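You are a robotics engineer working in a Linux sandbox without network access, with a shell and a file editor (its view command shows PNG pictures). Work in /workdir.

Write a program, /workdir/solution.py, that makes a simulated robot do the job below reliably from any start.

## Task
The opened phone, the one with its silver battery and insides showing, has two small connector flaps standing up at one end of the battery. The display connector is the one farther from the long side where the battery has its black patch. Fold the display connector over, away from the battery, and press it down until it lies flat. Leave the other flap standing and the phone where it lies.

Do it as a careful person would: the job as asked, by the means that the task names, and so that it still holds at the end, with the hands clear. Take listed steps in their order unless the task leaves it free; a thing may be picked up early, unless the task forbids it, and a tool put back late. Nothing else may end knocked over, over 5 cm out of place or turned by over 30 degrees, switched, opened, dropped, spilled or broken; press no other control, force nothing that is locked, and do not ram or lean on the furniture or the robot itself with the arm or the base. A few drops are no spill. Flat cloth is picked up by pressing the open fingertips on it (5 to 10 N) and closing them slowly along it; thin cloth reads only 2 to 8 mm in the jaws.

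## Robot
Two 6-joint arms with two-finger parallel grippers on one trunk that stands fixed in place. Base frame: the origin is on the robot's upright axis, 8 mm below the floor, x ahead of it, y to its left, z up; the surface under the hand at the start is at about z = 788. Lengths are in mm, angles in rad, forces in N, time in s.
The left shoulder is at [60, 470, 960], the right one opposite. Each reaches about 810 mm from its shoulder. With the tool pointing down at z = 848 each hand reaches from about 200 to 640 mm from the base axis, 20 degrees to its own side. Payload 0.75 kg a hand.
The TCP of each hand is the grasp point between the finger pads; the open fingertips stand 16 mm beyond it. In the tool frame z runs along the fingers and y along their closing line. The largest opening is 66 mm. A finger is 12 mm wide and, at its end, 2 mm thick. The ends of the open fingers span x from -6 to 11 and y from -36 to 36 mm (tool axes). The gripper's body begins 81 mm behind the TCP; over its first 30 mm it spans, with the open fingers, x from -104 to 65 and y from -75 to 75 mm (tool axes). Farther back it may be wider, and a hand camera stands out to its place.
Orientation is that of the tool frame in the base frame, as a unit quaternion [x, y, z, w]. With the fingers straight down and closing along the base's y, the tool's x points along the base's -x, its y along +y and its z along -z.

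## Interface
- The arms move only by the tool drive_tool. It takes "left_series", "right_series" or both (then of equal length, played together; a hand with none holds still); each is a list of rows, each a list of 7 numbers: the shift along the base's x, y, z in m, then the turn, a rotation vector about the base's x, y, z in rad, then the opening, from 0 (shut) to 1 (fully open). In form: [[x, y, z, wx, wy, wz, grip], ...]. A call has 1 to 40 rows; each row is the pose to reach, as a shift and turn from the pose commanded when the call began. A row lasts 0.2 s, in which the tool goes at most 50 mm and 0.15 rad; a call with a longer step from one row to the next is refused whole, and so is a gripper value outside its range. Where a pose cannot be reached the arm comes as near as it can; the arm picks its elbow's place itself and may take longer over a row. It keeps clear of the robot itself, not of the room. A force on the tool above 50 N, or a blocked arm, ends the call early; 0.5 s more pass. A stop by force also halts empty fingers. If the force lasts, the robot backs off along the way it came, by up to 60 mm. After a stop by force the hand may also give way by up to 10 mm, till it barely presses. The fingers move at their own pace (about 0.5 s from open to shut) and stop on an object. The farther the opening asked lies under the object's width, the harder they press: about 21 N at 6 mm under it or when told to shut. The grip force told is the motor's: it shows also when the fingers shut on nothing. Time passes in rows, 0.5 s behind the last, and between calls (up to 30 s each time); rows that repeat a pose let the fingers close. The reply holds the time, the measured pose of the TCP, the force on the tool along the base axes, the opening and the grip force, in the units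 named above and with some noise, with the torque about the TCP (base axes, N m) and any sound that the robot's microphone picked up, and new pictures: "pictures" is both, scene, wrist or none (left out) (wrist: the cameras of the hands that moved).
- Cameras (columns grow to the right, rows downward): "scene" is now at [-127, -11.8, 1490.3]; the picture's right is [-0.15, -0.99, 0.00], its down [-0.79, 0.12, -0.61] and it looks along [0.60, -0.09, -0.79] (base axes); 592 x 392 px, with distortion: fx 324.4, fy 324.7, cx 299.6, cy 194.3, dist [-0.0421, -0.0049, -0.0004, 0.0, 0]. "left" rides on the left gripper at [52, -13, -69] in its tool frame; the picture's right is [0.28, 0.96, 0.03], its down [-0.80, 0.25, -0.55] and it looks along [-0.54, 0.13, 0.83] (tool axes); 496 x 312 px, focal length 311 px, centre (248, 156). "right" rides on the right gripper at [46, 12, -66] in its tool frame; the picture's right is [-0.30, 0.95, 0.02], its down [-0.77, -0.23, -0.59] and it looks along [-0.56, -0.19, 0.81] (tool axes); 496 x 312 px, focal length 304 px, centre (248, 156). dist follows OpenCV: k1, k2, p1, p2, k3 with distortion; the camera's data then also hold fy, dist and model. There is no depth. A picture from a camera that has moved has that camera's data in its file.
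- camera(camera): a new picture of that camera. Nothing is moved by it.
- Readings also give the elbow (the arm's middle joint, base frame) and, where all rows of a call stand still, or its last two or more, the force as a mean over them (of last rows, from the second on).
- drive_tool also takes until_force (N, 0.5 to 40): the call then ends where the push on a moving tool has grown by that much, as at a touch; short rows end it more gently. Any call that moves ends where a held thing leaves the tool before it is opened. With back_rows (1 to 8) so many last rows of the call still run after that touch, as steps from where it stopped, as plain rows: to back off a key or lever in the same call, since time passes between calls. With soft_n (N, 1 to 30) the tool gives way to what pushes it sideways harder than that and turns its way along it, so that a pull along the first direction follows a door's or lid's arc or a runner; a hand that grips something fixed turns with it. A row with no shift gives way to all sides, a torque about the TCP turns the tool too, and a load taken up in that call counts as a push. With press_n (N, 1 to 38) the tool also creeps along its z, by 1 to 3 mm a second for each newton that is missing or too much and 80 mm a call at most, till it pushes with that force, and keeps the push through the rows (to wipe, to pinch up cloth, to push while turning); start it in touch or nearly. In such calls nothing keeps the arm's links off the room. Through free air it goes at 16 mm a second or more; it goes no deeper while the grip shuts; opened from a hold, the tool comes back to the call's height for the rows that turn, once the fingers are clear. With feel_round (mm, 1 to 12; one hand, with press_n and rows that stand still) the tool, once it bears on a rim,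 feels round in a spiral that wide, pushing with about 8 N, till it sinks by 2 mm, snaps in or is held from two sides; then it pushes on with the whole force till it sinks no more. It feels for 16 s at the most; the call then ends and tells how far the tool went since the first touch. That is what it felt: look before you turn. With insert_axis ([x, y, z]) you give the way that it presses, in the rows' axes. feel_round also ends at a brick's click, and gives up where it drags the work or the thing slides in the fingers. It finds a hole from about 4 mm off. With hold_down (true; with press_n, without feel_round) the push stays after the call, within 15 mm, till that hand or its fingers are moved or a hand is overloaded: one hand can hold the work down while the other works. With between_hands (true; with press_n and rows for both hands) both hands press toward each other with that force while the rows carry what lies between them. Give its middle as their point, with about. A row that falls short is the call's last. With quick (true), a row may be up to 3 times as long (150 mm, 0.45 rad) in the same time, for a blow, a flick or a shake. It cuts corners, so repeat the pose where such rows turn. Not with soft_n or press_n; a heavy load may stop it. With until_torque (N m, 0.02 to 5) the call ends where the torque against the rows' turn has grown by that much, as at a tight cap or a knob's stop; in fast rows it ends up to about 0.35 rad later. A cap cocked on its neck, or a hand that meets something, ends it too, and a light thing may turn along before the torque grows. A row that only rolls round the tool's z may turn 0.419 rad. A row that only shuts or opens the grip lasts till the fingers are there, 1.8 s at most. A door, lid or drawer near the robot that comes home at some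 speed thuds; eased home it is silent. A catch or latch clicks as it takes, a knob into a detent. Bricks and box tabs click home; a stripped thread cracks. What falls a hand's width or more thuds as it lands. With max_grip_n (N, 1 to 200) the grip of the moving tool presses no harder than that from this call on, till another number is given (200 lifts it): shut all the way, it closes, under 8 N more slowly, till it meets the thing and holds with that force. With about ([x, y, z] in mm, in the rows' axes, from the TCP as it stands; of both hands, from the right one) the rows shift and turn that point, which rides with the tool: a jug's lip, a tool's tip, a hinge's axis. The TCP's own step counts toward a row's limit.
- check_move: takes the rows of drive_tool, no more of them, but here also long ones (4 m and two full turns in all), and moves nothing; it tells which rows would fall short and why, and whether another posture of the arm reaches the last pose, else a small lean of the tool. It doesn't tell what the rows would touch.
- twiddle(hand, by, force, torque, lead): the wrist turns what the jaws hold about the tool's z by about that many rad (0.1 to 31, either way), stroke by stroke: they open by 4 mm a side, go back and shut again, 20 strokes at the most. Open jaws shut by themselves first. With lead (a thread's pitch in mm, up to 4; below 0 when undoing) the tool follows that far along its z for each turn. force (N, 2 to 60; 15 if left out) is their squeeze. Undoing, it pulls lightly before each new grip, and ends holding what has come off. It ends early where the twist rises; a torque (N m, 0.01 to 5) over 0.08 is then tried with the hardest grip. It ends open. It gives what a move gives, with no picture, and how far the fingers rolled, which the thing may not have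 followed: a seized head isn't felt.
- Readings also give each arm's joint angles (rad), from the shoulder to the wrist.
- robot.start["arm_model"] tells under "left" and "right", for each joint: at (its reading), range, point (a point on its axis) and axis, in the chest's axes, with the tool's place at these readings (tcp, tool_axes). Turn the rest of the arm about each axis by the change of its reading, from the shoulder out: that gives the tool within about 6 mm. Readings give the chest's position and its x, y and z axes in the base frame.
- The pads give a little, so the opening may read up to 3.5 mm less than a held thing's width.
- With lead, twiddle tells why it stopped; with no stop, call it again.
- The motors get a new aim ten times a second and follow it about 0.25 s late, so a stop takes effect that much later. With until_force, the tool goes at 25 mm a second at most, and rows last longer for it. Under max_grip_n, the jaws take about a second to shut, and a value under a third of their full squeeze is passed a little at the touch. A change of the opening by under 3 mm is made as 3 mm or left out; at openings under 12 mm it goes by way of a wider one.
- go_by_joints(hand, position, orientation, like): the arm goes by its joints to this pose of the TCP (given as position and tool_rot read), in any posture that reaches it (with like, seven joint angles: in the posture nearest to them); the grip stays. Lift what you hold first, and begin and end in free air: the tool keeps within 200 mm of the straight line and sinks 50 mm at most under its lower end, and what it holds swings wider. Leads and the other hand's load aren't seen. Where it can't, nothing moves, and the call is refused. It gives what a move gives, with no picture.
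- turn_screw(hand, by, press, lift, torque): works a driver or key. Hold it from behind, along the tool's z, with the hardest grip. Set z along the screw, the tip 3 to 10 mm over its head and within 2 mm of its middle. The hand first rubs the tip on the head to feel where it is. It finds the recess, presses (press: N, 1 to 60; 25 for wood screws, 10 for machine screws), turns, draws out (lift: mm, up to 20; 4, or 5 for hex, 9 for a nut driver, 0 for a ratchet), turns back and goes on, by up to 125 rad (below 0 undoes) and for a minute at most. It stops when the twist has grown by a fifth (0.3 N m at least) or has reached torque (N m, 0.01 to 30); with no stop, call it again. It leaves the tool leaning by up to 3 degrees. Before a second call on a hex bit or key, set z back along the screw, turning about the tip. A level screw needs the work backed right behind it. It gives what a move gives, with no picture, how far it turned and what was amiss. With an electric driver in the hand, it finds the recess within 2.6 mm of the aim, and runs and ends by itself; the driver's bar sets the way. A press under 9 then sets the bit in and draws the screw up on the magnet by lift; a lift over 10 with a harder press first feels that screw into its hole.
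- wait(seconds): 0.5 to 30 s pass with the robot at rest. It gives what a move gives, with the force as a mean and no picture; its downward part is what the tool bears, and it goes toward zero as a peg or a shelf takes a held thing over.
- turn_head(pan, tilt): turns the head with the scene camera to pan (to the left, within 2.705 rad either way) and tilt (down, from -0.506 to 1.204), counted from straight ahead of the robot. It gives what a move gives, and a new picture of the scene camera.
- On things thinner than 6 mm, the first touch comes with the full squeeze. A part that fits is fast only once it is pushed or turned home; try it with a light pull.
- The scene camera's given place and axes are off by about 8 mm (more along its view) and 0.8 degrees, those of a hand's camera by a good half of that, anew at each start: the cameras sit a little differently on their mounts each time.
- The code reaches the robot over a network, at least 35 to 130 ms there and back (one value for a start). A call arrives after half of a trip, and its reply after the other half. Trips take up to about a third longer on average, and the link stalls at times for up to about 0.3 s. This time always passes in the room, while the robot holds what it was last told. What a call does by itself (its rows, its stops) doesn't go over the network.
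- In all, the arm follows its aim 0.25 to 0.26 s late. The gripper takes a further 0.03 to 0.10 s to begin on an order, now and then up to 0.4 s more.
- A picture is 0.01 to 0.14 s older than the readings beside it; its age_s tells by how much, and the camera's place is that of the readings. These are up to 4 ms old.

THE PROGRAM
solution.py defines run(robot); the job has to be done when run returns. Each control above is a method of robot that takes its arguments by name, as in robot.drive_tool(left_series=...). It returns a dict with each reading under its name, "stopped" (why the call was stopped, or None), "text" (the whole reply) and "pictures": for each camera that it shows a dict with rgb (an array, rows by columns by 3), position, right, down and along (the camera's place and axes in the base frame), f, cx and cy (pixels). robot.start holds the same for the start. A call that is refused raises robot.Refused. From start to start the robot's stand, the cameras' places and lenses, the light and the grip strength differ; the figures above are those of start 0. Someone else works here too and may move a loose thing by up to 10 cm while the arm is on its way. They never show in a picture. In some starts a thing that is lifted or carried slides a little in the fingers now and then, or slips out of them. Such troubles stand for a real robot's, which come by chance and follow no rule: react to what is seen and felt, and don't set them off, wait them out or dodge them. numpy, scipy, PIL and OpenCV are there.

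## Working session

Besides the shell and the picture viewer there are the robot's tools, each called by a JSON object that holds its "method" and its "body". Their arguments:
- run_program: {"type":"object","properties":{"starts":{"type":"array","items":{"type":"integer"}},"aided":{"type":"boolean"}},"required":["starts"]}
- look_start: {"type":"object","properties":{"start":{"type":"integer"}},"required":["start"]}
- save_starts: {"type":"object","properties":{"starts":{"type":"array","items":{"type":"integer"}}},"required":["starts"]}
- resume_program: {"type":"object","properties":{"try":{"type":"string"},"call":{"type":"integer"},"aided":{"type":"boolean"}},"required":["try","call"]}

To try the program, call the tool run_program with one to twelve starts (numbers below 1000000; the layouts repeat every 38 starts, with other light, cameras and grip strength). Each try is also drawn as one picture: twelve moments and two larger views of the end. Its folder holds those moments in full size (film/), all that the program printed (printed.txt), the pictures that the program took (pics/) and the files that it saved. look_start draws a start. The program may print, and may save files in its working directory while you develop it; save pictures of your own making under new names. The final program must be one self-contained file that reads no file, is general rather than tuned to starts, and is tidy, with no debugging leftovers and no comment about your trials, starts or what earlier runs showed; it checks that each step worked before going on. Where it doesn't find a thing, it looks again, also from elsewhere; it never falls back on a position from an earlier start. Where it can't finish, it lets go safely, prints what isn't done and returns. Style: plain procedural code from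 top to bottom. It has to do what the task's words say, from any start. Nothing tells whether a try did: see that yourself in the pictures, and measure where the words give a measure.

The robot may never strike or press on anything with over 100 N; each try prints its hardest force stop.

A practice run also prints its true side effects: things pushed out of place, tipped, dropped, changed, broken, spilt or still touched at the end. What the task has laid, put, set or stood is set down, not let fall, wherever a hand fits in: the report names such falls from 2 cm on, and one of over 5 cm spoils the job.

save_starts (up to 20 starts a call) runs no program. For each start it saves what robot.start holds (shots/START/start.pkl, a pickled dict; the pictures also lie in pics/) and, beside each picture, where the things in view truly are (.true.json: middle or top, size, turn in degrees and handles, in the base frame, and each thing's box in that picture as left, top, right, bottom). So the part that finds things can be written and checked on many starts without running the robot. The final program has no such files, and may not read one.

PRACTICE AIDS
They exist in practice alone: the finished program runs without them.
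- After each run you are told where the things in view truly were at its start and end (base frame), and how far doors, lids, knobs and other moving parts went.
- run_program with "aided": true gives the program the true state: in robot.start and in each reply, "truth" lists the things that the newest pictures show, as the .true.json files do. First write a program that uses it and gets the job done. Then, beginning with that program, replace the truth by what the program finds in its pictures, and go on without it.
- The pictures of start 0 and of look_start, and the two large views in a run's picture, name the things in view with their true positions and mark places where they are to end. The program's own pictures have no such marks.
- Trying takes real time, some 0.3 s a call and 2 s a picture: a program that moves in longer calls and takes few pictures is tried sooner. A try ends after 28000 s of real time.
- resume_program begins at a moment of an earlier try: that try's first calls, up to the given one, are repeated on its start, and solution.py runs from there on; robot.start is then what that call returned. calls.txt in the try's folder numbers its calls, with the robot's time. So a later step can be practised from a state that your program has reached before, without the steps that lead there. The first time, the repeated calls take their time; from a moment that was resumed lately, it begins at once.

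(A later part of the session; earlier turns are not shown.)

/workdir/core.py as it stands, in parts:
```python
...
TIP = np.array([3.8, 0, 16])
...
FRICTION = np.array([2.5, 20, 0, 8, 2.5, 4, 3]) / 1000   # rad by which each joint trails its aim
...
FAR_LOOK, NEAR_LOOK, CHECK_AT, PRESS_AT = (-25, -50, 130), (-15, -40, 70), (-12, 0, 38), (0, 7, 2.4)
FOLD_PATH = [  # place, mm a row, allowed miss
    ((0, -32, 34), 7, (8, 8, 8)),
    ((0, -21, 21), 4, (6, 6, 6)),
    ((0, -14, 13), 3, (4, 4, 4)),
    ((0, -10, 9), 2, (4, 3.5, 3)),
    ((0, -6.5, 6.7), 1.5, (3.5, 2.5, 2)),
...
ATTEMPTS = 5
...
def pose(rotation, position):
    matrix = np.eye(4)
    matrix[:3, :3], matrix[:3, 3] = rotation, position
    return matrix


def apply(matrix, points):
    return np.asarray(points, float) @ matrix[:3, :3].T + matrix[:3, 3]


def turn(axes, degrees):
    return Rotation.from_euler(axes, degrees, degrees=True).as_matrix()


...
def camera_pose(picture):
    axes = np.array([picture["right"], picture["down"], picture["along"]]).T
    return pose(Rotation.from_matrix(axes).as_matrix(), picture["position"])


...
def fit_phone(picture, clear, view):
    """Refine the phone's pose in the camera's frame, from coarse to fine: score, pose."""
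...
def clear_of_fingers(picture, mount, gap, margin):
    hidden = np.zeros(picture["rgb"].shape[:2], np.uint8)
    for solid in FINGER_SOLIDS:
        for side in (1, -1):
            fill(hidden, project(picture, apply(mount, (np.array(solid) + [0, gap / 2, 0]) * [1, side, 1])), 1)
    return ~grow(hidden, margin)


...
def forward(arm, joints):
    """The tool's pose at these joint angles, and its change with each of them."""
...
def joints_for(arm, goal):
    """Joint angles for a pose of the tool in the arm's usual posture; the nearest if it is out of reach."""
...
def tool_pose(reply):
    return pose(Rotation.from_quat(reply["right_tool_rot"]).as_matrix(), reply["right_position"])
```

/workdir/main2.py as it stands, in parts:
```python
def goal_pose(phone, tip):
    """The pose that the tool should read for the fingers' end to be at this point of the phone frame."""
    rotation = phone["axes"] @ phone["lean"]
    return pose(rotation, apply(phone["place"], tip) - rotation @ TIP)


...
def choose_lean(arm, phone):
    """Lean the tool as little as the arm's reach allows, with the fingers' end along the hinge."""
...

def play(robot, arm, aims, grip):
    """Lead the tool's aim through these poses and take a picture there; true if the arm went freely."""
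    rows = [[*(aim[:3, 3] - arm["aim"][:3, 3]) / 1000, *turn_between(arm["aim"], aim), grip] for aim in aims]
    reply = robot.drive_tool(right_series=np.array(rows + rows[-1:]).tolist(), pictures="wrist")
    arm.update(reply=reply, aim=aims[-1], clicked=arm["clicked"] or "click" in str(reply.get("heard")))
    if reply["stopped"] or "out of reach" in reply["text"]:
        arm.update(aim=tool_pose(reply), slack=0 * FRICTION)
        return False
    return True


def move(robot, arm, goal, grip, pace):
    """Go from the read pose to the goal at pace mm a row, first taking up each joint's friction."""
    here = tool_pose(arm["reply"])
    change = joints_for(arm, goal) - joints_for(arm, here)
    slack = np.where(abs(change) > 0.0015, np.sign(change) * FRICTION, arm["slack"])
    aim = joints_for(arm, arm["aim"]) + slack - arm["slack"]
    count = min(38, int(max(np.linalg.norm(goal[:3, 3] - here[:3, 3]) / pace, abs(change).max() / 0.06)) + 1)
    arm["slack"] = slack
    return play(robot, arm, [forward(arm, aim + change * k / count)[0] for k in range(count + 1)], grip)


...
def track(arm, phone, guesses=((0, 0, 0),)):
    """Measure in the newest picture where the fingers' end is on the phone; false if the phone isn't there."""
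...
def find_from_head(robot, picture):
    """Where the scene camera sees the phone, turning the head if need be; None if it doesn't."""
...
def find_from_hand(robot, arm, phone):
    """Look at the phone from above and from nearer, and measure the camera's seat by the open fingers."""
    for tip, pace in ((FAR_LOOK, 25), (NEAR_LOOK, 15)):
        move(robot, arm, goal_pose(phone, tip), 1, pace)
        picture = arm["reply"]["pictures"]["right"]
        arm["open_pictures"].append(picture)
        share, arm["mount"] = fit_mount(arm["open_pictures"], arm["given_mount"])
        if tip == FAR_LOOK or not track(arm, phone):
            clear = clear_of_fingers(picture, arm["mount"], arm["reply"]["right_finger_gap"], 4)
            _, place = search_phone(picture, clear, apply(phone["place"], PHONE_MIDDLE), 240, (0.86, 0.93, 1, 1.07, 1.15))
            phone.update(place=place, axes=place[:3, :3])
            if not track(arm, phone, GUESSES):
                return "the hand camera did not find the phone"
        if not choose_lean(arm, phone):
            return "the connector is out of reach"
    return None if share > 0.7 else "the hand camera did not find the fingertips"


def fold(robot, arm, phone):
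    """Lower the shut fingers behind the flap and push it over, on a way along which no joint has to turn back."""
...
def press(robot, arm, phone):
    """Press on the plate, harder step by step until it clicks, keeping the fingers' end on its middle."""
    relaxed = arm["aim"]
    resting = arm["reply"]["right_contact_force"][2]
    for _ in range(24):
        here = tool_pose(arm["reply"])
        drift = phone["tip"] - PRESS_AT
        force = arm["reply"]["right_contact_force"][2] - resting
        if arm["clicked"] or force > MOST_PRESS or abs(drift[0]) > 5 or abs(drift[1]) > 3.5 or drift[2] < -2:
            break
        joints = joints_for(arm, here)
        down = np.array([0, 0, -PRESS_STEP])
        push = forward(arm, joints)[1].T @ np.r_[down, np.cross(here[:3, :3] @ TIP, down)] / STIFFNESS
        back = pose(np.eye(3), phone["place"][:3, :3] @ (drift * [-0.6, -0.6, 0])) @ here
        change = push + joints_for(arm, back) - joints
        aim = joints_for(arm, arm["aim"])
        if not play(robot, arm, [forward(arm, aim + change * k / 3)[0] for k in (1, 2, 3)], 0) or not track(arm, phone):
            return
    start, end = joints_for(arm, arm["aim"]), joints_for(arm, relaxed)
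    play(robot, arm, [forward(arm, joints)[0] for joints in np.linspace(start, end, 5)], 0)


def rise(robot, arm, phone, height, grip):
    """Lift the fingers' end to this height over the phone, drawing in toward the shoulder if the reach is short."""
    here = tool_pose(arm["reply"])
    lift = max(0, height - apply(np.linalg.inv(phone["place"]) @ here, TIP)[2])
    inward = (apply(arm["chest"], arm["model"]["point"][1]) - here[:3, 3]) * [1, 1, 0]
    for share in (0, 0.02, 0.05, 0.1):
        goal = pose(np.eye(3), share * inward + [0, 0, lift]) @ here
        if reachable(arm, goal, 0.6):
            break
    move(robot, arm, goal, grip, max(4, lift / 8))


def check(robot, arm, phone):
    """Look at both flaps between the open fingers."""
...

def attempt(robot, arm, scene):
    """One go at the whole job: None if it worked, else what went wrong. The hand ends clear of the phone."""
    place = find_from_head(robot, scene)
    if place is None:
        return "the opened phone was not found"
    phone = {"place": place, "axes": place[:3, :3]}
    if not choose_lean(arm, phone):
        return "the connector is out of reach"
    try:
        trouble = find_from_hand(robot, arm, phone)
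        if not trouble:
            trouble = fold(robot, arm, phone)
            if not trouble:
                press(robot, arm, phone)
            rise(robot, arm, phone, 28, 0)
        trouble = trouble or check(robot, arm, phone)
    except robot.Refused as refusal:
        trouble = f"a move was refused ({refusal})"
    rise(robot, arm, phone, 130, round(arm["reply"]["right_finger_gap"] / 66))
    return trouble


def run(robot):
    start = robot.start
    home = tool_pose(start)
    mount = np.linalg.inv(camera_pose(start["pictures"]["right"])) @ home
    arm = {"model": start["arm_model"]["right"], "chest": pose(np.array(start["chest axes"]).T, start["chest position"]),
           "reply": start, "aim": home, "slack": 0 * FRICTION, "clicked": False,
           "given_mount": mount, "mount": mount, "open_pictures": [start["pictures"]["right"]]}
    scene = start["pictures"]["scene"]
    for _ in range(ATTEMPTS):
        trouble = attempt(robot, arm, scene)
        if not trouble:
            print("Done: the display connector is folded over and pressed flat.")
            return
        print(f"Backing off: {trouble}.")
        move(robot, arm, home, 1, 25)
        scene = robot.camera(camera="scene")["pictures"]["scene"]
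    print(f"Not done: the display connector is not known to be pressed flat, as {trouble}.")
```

```bash
cd /workdir && for d in runs/010*; do echo == $d; grep -v '^lean\|^mount\|^search' $d/dev.txt | sed 's/surp.*lag/lag/'; done; cat core.py main2.py > solution.py
```

```text
== runs/010_start0
#1 [0.73] tip [-20.7 -35.6 128.1] lag [  1 -14  18  -3  -2] Fz -0.8 96.0 
#2 [0.7] tip [-16.9 -40.3  68.7] lag [ -4 -23  32   8  -8] Fz 1.1 96.0 
#3 [0.61] tip [ -0.4 -31.5  31.1] lag [  1 -22  36   8 -12] Fz 1.5 96.0 
#4 [0.62] tip [ -1.4 -20.9  20.2] lag [ -2 -21  35   4 -18] Fz 2.0 96.0 
#5 [0.6] tip [ -0.8 -14.3  13. ] lag [ -2 -20  33   3 -13] Fz 1.4 96.0 
#6 [0.57] tip [  0.4 -10.2   9. ] lag [ -3 -22  36   2 -16] Fz 1.4 96.0 
#7 [0.55] tip [-0.5 -6.6  6.6] lag [ -3 -22  38   2 -17] Fz 1.7 96.0 
#8 [0.55] tip [-0.8 -2.8  6.9] lag [ -2 -25  42   4 -21] Fz 1.6 96.0 
#9 [0.54] tip [-0.5 -0.1  6.2] lag [ -3 -29  49   5 -23] Fz 1.6 78.0 
#10 [0.55] tip [-1.   3.2  5.2] lag [ -2 -27  48   5 -21] Fz 1.4 42.0 
#11 [0.55] tip [0.  6.5 5.3] lag [ -2 -29  52   3 -24] Fz 2.7 23.8 
#12 [0.55] tip [0.7 8.1 4.1] lag [ -1 -30  51   0 -21] Fz 2.8 13.4 
#14 [0.63] tip [-9.9 -1.  38.4] lag [ -3  25  23   1 -14] Fz -3.1 13.0 
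The display connector is seen at 13 degrees, with no click heard.
Backing off: the display connector does not lie flat.
#18 [0.73] tip [-19.9 -32.4 136.8] lag [  1 -17  12   0  -4] Fz 3.1 13.0 
#19 [0.7] tip [-16.9 -40.1  67.2] lag [ -2 -26  32   4 -18] Fz 1.9 13.0 
#20 [0.62] tip [ -2.3 -33.4  28.9] lag [  4 -25  41  -3 -18] Fz 2.0 13.0 
#21 [0.61] tip [ -1.2 -21.8  20.6] lag [ -2 -23  38   0 -17] Fz 2.2 13.0 
#22 [0.6] tip [ -0.1 -14.2  12.9] lag [ -4 -26  45   5 -22] Fz 1.9 13.0 
#23 [0.56] tip [-0.7 -9.3  9.2] lag [ -3 -26  45   6 -24] Fz 3.3 13.0 
#24 [0.55] tip [-0.7 -7.1  6.4] lag [ -3 -28  50   7 -26] Fz 1.8 13.0 
#25 [0.54] tip [-0.2 -3.2  5.7] lag [ -3 -29  52   7 -28] Fz 1.4 13.0 
#26 [0.54] tip [-0.6  0.6  6.5] lag [ -3 -29  52   5 -27] Fz 1.9 13.0 
#27 [0.54] tip [-0.5  3.5  5.7] lag [ -2 -28  52   5 -27] Fz 2.3 13.0 
#28 [0.54] tip [-0.4  5.9  5.2] lag [ -3 -32  60   6 -31] Fz 2.0 13.0 
#29 [0.54] tip [-0.5  6.3  3.2] lag [ -2 -29  51   3 -26] Fz 2.4 10.5 
#30 [0.54] tip [-0.5  6.3  3.1] lag [ -2 -33  51   2 -26] Fz 3.2 8.8 
#31 [0.54] tip [-0.3  6.5  3. ] lag [ -1 -39  55   2 -32] Fz 7.2 8.4 
heard 32 click
#32 [0.54] tip [-0.3  6.6  2.3] lag [ -2 -37  44   3 -25] Fz 6.0 -0.0 click
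#33 [0.54] tip [-0.3  6.6  2.3] lag [ -2 -45  53   5 -34] Fz 6.7 -0.0 
#34 [0.54] tip [-0.3  6.6  2.2] lag [ -2 -50  55   6 -37] Fz 8.2 -0.0 
#35 [0.54] tip [-0.3  6.6  2.2] lag [ -1 -57  59   6 -43] Fz 10.7 -0.0 
#36 [0.54] tip [-0.3  6.6  2.2] lag [ -1 -54  46   6 -32] Fz 13.1 -0.0 
#37 [0.54] tip [-0.3  6.6  2.1] lag [ -2 -59  49   9 -37] Fz 12.8 -0.0 
#38 [0.53] tip [-0.3  6.6  2.1] lag [ -2 -65  51  10 -40] Fz 14.3 -0.0 
#39 [0.54] tip [-0.3  6.6  2.1] lag [ -1 -65  43   7 -34] Fz 14.5 -0.0 
#40 [0.54] tip [-0.3  6.6  2.1] lag [ -1 -70  44   9 -36] Fz 17.6 -0.0 
#41 [0.54] tip [-0.3  6.6  2.1] lag [ -1 -75  46   9 -40] Fz 15.4 -0.0 
#42 [0.54] tip [-0.3  6.6  2.1] lag [ -1 -80  48  11 -42] Fz 19.5 -0.0 
#43 [0.54] tip [-0.3  6.6  2.1] lag [ -2 -79  37  13 -34] Fz 18.2 -0.0 
#44 [0.54] tip [-0.3  6.6  2.1] lag [ -2 -84  41  14 -38] Fz 21.3 -0.0 
#45 [0.54] tip [-0.3  6.6  2.1] lag [ -2 -89  42  15 -40] Fz 21.5 -0.0 
#46 [0.54] tip [-0.3  6.6  2. ] lag [ -2 -95  46  16 -44] Fz 23.2 -0.0 
#49 [0.63] tip [-9.9 -1.5 40.6] lag [ -1  25  22   1 -14] Fz -3.2 -0.0 
The display connector is seen at 1 degrees, with no click heard.
Done: the display connector is folded over and pressed flat.
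== runs/010_start10
#1 [0.76] tip [-30.7 -57.1 128.9] lag [  2 -18  26   2  -6] Fz 2.5 62.1 
#2 [0.65] tip [-13.5 -37.5  72.2] lag [ -2 -23  42   7 -14] Fz 3.3 62.1 
#3 [0.58] tip [ -1.4 -30.7  31.6] lag [  4 -23  49  17 -26] Fz 3.3 62.1 
#4 [0.57] tip [ -0.2 -22.4  20.5] lag [ -3 -24  51  14 -25] Fz 3.6 62.1 
#5 [0.56] tip [ -1.7 -13.6  12.7] lag [ -1 -26  56  14 -28] Fz 3.7 62.1 
#6 [0.53] tip [ 1.6 -9.8  9. ] lag [ -2 -25  53  15 -31] Fz 4.4 62.1 
#7 [0.51] tip [-0.  -7.3  6.1] lag [ -4 -26  55  16 -23] Fz 4.4 62.1 
#8 [0.5] tip [-0.5 -3.5  7. ] lag [ -5 -29  61  25 -32] Fz 3.4 62.1 
#9 [0.49] tip [-1.5 -0.4  6.2] lag [ -5 -35  75  25 -37] Fz 4.2 62.1 
#10 [0.47] tip [0.7 3.8 5.7] lag [ -5 -31  68  23 -37] Fz 3.1 40.9 
#11 [0.47] tip [0.2 6.4 5.5] lag [ -6 -31  65  22 -34] Fz 2.9 28.5 
#12 [0.46] tip [-0.   7.7  4.5] lag [ -5 -29  59  19 -24] Fz 5.9 14.8 
#14 [0.59] tip [-11.   -0.3  37.5] lag [ -3  27  25   9 -16] Fz -5.3 13.3 
The display connector is seen at 14 degrees, with no click heard.
Backing off: the display connector does not lie flat.
#18 [0.75] tip [-27.  -54.  138.9] lag [  2 -22  16  -2  -5] Fz 5.2 13.3 
#19 [0.65] tip [-16.5 -40.2  64.8] lag [ -5 -22  43  13 -14] Fz 1.8 13.3 
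#20 [0.58] tip [ -1.  -30.7  32. ] lag [  3 -21  47   9 -16] Fz 3.1 13.3 
#21 [0.57] tip [ -0.7 -21.3  21.5] lag [ -4 -25  54  20 -21] Fz 3.7 13.3 
#22 [0.56] tip [  1.1 -13.4  13.5] lag [ -4 -23  47  16 -21] Fz 2.6 13.3 
#23 [0.53] tip [ -0.8 -10.6   8.1] lag [ -4 -23  48  16 -17] Fz 4.7 13.3 
#24 [0.51] tip [-1.4 -6.4  6.4] lag [ -3 -26  58  22 -30] Fz 3.9 13.3 
#25 [0.51] tip [ 0.4 -3.   6.5] lag [ -5 -25  54  25 -29] Fz 3.3 13.3 
#26 [0.49] tip [-0.6 -0.4  6.7] lag [ -5 -28  60  23 -30] Fz 3.8 13.3 
#27 [0.48] tip [-0.6  3.   5.1] lag [ -4 -31  68  21 -36] Fz 3.1 13.3 
#28 [0.45] tip [-0.5  7.3  4.9] lag [ -2 -28  61  16 -34] Fz 3.2 13.3 
#29 [0.46] tip [-1.1  7.1  3.7] lag [ -1 -28  56  14 -31] Fz 4.8  
#30 [0.45] tip [-1.1  7.2  3.5] lag [ -1 -32  56  17 -31] Fz 6.7  
heard 31 click
#31 [0.45] tip [-1.   7.4  2.6] lag [  1 -32  49  14 -29] Fz 7.2  click
#32 [0.45] tip [-1.   7.4  2.6] lag [  2 -37  51  16 -32] Fz 7.2  
#33 [0.45] tip [-1.   7.4  2.5] lag [  1 -41  53  29 -35] Fz 8.9  
#34 [0.45] tip [-1.   7.4  2.5] lag [  2 -46  55  30 -39] Fz 10.2  
#35 [0.45] tip [-1.   7.3  2.5] lag [  3 -50  53  30 -38] Fz 10.6  
#36 [0.45] tip [-1.   7.3  2.5] lag [  4 -54  53  29 -39] Fz 10.7  
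#37 [0.45] tip [-1.   7.3  2.4] lag [  5 -59  55  32 -43] Fz 13.7  
#38 [0.45] tip [-1.   7.3  2.4] lag [  5 -59  46  33 -36] Fz 14.6  
#39 [0.45] tip [-1.   7.3  2.4] lag [  6 -64  47  35 -39] Fz 16.0  
#40 [0.45] tip [-1.   7.3  2.4] lag [  6 -68  48  41 -40] Fz 15.9  
#41 [0.46] tip [-1.   7.3  2.4] lag [  6 -73  50  43 -44] Fz 18.2  
#42 [0.45] tip [-1.   7.3  2.5] lag [  6 -75  45  47 -39] Fz 18.7  
#43 [0.46] tip [-1.   7.3  2.4] lag [  8 -81  49  46 -45] Fz 20.4  
#44 [0.45] tip [-1.   7.3  2.4] lag [  8 -85  49  49 -46] Fz 21.6  
#45 [0.45] tip [-1.   7.3  2.4] lag [  8 -92  53  51 -49] Fz 23.1  
#46 [0.45] tip [-1.   7.2  2.3] lag [  9 -94  48  52 -44] Fz 22.6  
#47 [0.45] tip [-1.   7.2  2.4] lag [ 10 -98  45  48 -43] Fz 23.8  
#50 [0.61] tip [-14.5  -4.2  33.9] lag [ -1  23  33   3 -21] Fz -6.6 -0.0 
The display connector is seen at 0 degrees, with no click heard.
Done: the display connector is folded over and pressed flat.
== runs/010_start25
#1 [0.73] tip [-21.  -66.9 133.9] lag [  3 -18  12  -4  -3] Fz 5.8 98.4 
#2 [0.64] tip [-12.2 -40.6  66.3] lag [ -5 -17  20   4 -15] Fz 4.5 98.4 
#3 [0.58] tip [  0.6 -32.3  35.4] lag [  0 -21  33   2  -9] Fz 3.5 98.4 
#4 [0.59] tip [ -0.5 -19.4  20.3] lag [ -3 -19  31   4 -10] Fz 3.3 98.4 
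#5 [0.57] tip [  0.3 -13.6  12.4] lag [ -2 -18  30   3 -11] Fz 3.8 98.4 
#6 [0.56] tip [  0.8 -12.1   8.5] lag [ -7 -19  35  13 -11] Fz 3.7 98.4 
#7 [0.55] tip [ 0.3 -6.   7. ] lag [ -4 -17  28   4 -14] Fz 2.5 98.4 
#8 [0.54] tip [-0.2 -3.9  5.6] lag [ -4 -19  34   2 -17] Fz 2.9 98.4 
#9 [0.55] tip [-1.6  0.8  5.5] lag [ -1 -20  38   2 -21] Fz 2.7 66.4 
#10 [0.57] tip [0.3 3.8 5.7] lag [ -1 -18  37   2 -21] Fz 2.6 42.4 
#11 [0.56] tip [0.1 5.6 5.7] lag [ -3 -20  37   5 -18] Fz 2.8 31.1 
#12 [0.55] tip [-0.3  7.9  4.1] lag [  1 -22  38  -2 -14] Fz 4.6 14.6 
#14 [0.62] tip [-10.8  -2.   37.8] lag [ -5  28  17   9 -10] Fz -5.7 14.6 
The display connector is seen at 14 degrees, with no click heard.
Backing off: the display connector does not lie flat.
#18 [0.73] tip [-19.6 -66.  141. ] lag [  4 -21  10   0   0] Fz 6.0 14.6 
#19 [0.64] tip [-13.3 -40.1  66.9] lag [  1 -18   9  -7   1] Fz 6.2 14.6 
#20 [0.58] tip [  0.8 -31.8  34.3] lag [  5 -26  39   4 -18] Fz 3.7 14.6 
#21 [0.58] tip [ -0.3 -21.6  18.3] lag [  1 -20  35   4 -13] Fz 4.2 14.6 
#22 [0.57] tip [  2.  -14.2  13. ] lag [ -1 -20  34   5 -16] Fz 2.9 14.6 
#23 [0.55] tip [ -0.5 -10.2   7.9] lag [ -1 -16  30   2 -11] Fz 3.7 14.6 
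#24 [0.54] tip [-1.5 -8.   5.2] lag [  0 -17  36   3 -17] Fz 4.6 14.6 
#25 [0.55] tip [ 0.9 -2.1  7.6] lag [  0 -19  37   7 -23] Fz 2.8 14.6 
#26 [0.56] tip [ 0.6 -0.4  7.1] lag [ -3 -23  40   8 -22] Fz 2.7 14.6 
#27 [0.56] tip [0.4 3.6 6. ] lag [ -3 -20  37   7 -21] Fz 2.2 14.6 
#28 [0.56] tip [-0.8  5.7  3.5] lag [ -3 -20  41   8 -22] Fz 3.9 14.6 
#29 [0.56] tip [-0.1  6.8  3.3] lag [ -2 -20  32   4 -16] Fz 2.9 11.6 
#30 [0.56] tip [0.4 7.5 3.4] lag [ -1 -23  31   3 -23] Fz 5.7 10.8 
#31 [0.55] tip [-0.9  6.6  2.9] lag [ -2 -22  24   5 -11] Fz 7.1 9.2 
heard 32 click
#32 [0.55] tip [-1.   6.6  2.1] lag [ -1 -27  27   9 -17] Fz 5.6 -0.0 click
#33 [0.55] tip [-1.   6.6  2. ] lag [ -1 -31  28  11 -19] Fz 6.9 -0.0 
#34 [0.55] tip [-1.   6.6  2. ] lag [  1 -35  29   6 -23] Fz 10.7 -0.0 
#35 [0.55] tip [-1.   6.6  1.9] lag [  0 -36  25  13 -18] Fz 13.2 -0.0 
#36 [0.55] tip [-1.   6.6  1.9] lag [  1 -41  27  13 -23] Fz 12.7 -0.0 
#37 [0.55] tip [-1.   6.6  1.9] lag [  1 -45  27  16 -23] Fz 14.6 -0.0 
#38 [0.55] tip [-1.   6.6  1.9] lag [  1 -48  27  19 -24] Fz 15.9 -0.0 
#39 [0.55] tip [-1.   6.6  1.9] lag [  2 -52  28  20 -26] Fz 18.2 -0.0 
#40 [0.55] tip [-1.   6.6  1.9] lag [  4 -56  28  17 -28] Fz 17.4 -0.0 
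#41 [0.55] tip [-1.   6.6  1.9] lag [  4 -59  27  20 -28] Fz 20.9 -0.0 
#42 [0.55] tip [-1.   6.6  1.9] lag [  4 -63  26  18 -28] Fz 18.4 -0.0 
#43 [0.55] tip [-1.   6.6  1.9] lag [  3 -66  26  26 -29] Fz 22.0 -0.0 
#44 [0.55] tip [-1.   6.6  1.9] lag [  2 -67  20  28 -23] Fz 21.7 -0.0 
#45 [0.55] tip [-1.   6.6  1.9] lag [  3 -71  22  29 -26] Fz 25.0 -0.0 
#48 [0.61] tip [-11.5  -0.5  36.7] lag [ -3  28  18  11 -16] Fz -5.8 -0.0 
The display connector is seen at 0 degrees, with no click heard.
Done: the display connector is folded over and pressed flat.
```

```bash
cd /workdir && python - <<'E'
s=open('main2.py').read()
a=s.index('def attempt(')
s=s[:a]+'''def attempt(robot, arm, scene):
    """One go at the whole job: None if it worked, else what went wrong. The hand ends clear of the phone."""
    place = find_from_head(robot, scene)
    if place is None:
        return "the opened phone was not found"
    phone = {"place": place, "axes": place[:3, :3]}
    if not choose_lean(arm, phone):
        return "the connector is out of reach"
    trouble = find_from_hand(robot, arm, phone)
    if not trouble:
        trouble = fold(robot, arm, phone) or press(robot, arm, phone)
        rise(robot, arm, phone, 28)
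    trouble = trouble or check(robot, arm, phone)
    rise(robot, arm, phone, 130)
    return trouble


def run(robot):
    start = robot.start
    home = tool_pose(start)
    chest = pose(np.array(start["chest axes"]).T, start["chest position"])
    mount = np.linalg.inv(camera_pose(start["pictures"]["right"])) @ home
    arm = {"model": start["arm_model"]["right"], "chest": chest, "reply": start, "aim": home, "slack": 0 * FRICTION,
           "given_mount": mount, "mount": mount, "open_pictures": [start["pictures"]["right"]], "clicked": False}
    scene = start["pictures"]["scene"]
    try:
        for _ in range(ATTEMPTS):
            trouble = attempt(robot, arm, scene)
            if not trouble:
                print("Done: the display connector is folded over and pressed flat.")
                return
            print(f"Backing off: {trouble}.")
            move(robot, arm, home, 1, 25)
            scene = robot.camera(camera="scene")["pictures"]["scene"]
    except robot.Refused as refusal:
        trouble = f"a move was refused ({refusal})"
        robot.drive_tool(right_series=[[0, 0, 0.015 * k, 0, 0, 0, 0] for k in range(1, 8)])
    print(f"Not done: the display connector is not known to be pressed flat, as {trouble}.")
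'''
s=s.replace("def rise(robot, arm, phone, height, grip):","def rise(robot, arm, phone, height):")
s=s.replace("move(robot, arm, goal, grip, max(4, lift / 8))",'move(robot, arm, goal, int(arm["reply"]["right_finger_gap"] > 30), max(4, lift / 8))')
s=s.replace('''        if not play(robot, arm, [forward(arm, aim + change * k / 3)[0] for k in (1, 2, 3)], 0) or not track(arm, phone):
            return
    start, end = joints_for(arm, arm["aim"]), joints_for(arm, relaxed)
    play(robot, arm, [forward(arm, joints)[0] for joints in np.linspace(start, end, 5)], 0)
''','''        if not play(robot, arm, np.linspace(aim, aim + change, 4)[1:], 0):
            return "the arm was held up"
        if not track(arm, phone):
            break
    play(robot, arm, np.linspace(joints_for(arm, arm["aim"]), relaxed, 5), 0)
    return None
''')
s=s.replace('''    relaxed = arm["aim"]
''','''    relaxed = joints_for(arm, arm["aim"])
''')
s=s.replace('''def play(robot, arm, aims, grip):
    """Lead the tool's aim through these poses and take a picture there; true if the arm went freely."""
''','''def play(robot, arm, postures, grip):
    """Lead the arm's aim through these joint angles and take a picture there; true if the arm went freely."""
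    aims = [forward(arm, joints)[0] for joints in postures]
''')
s=s.replace("return play(robot, arm, [forward(arm, aim + change * k / count)[0] for k in range(count + 1)], grip)","return play(robot, arm, np.linspace(aim, aim + change, count + 1), grip)")
s=s.replace('''        move(robot, arm, goal_pose(phone, tip), 1, pace)
''','''        move(robot, arm, goal_pose(phone, tip), 1, pace)
        if arm["reply"]["stopped"]:
            return "the arm was held up"
''')
open('main2.py','w').write(s)
E
cat core.py main2.py > prog.py
cat > reach.py <<'E'
from prog import *
import pickle,time
st=pickle.load(open('shots/0/start.pkl','rb'))
arm={"model":st["arm_model"]["right"],"chest":pose(np.array(st["chest axes"]).T, st["chest position"])}
for y in (-160,-60,0,40,80,120,175):
    o=[]
    for x in (290,390,440,480,520,575):
        ph={"place":pose(np.eye(3),(x,y,790)),"axes":np.eye(3)};t=time.time()
        ok=choose_lean(arm,ph)
        o.append('%-22s'%((str(np.degrees(np.arcsin(ph['lean'][:2,2])).round().astype(int))+' %.2f'%joints_for(arm,goal_pose(ph,FAR_LOOK))[3]) if ok else 'no %.0fs'%(time.time()-t)))
    print(y,*o)
E
python reach.py
cat > fp.py <<'E'
from prog import *
import pickle,glob
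from multiprocessing import Pool
def f(D):
    rng=np.random.default_rng(1);L=pickle.load(open(D+'/log.pkl','rb'));out=[]
    for r in [r for r in L if 'view' in r][1:12:2]:
        p=r['pictures']['right'];c=clear_of_fingers(p,r['mount'],r['right_finger_gap'],4)
        for k in range(10):
            d=rng.uniform(5,60);a=rng.uniform(0,6.28)
            s,v=fit_phone(p,c,r['view']@pose(turn('z',rng.normal()*5),(d*np.cos(a),d*np.sin(a),0)))
            e=np.linalg.norm(apply(np.linalg.inv(v)@r['mount'],TIP)-r['tip'])
            out.append((d,e,s,r['score']))
    return out
cv2.setNumThreads(1)
with Pool(3) as P: o=np.array(sum(P.map(f,glob.glob('runs/010*')),[]))
bad=o[o[:,1]>1];print(len(o),len(bad));print(bad[np.argsort(-bad[:,2])[:8]].round(2))
E
time python fp.py
```

```text
-160 [ 0 22] 2.23           [ 0 22] 1.93           [ 0 22] 1.75           [ 0 22] 1.59           [ 0 22] 1.40           [ 0 22] 1.07          
-60 [ 0 22] 1.97           [ 0 22] 1.68           [ 0 22] 1.50           [ 0 22] 1.32           [ 0 22] 1.11           [ 6 38] 1.13          
0 [ 0 22] 1.76           [ 0 22] 1.48           [ 0 22] 1.28           [ 0 26] 1.16           [ 0 38] 1.14           no 2s                 
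40 [ 0 22] 1.61           [ 0 22] 1.31           [ 0 26] 1.18           [ 0 38] 1.19           [12 34] 1.15           no 2s                 
80 [ 0 22] 1.43           [ 0 26] 1.19           [ 0 38] 1.21           [11 38] 1.22           no 2s                  no 2s                 
120 [ 0 22] 1.21           [ 0 38] 1.23           [11 38] 1.20           no 2s                  no 2s                  no 2s                 
175 [ 0 38] 1.25           no 2s                  no 2s                  no 2s                  no 2s                  no 2s                 
180 175
[[ 8.45  5.27  0.38  0.57]
 [ 8.45  5.81  0.35  0.56]
 [33.1  27.59  0.25  0.57]
 [15.54 14.37  0.24  0.57]
 [18.38 14.33  0.23  0.5 ]
 [18.38 17.23  0.21  0.54]
 [15.54 12.66  0.2   0.62]
 [18.38 14.25  0.19  0.55]]
real	0m49.810s
user	1m35.076s
sys	0m2.225s
```

```bash
cd /workdir && cat core.py main2.py devwrap.py > solution.py && cat > stat.py <<'E'
import sys,pickle,glob
from core import *
np.set_printoptions(linewidth=220,suppress=True)
M=[]
for D in sorted(glob.glob(sys.argv[1])):
    L=pickle.load(open(D+'/log.pkl','rb'))
    R=[r for r in L if 'view' in r]
    F=[r for r in R if r['right_finger_gap']<30][:len(FOLD_PATH)]
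    m=np.array([r['tip']-w[0] for r,w in zip(F,FOLD_PATH)]);M.append(m)
    c=[r for r in R if r.get('heard')]
    print('%-16s'%D[5:],'n',len(L),'minscore %.2f'%min(r['score'] for r in R),'maxmiss',abs(m[3:]).max(0).round(1),'zmin %.1f'%min(r['tip'][2] for r in F[:7]),'click',[(r['n'],r['heard'],r['tip'].round(1).tolist(),r['right_contact_force'][2]) for r in c], [l.split()[1] for l in open(D+'/dev.txt') if l[:5] in('searc','mount')][:4])
M=np.array(M);print('mean',M.mean(0).T.round(1));print('std',M.std(0).T.round(1));print('max',abs(M).max(0).T.round(1))
E
mv stat.py st.py
```

```text
(no output)
```

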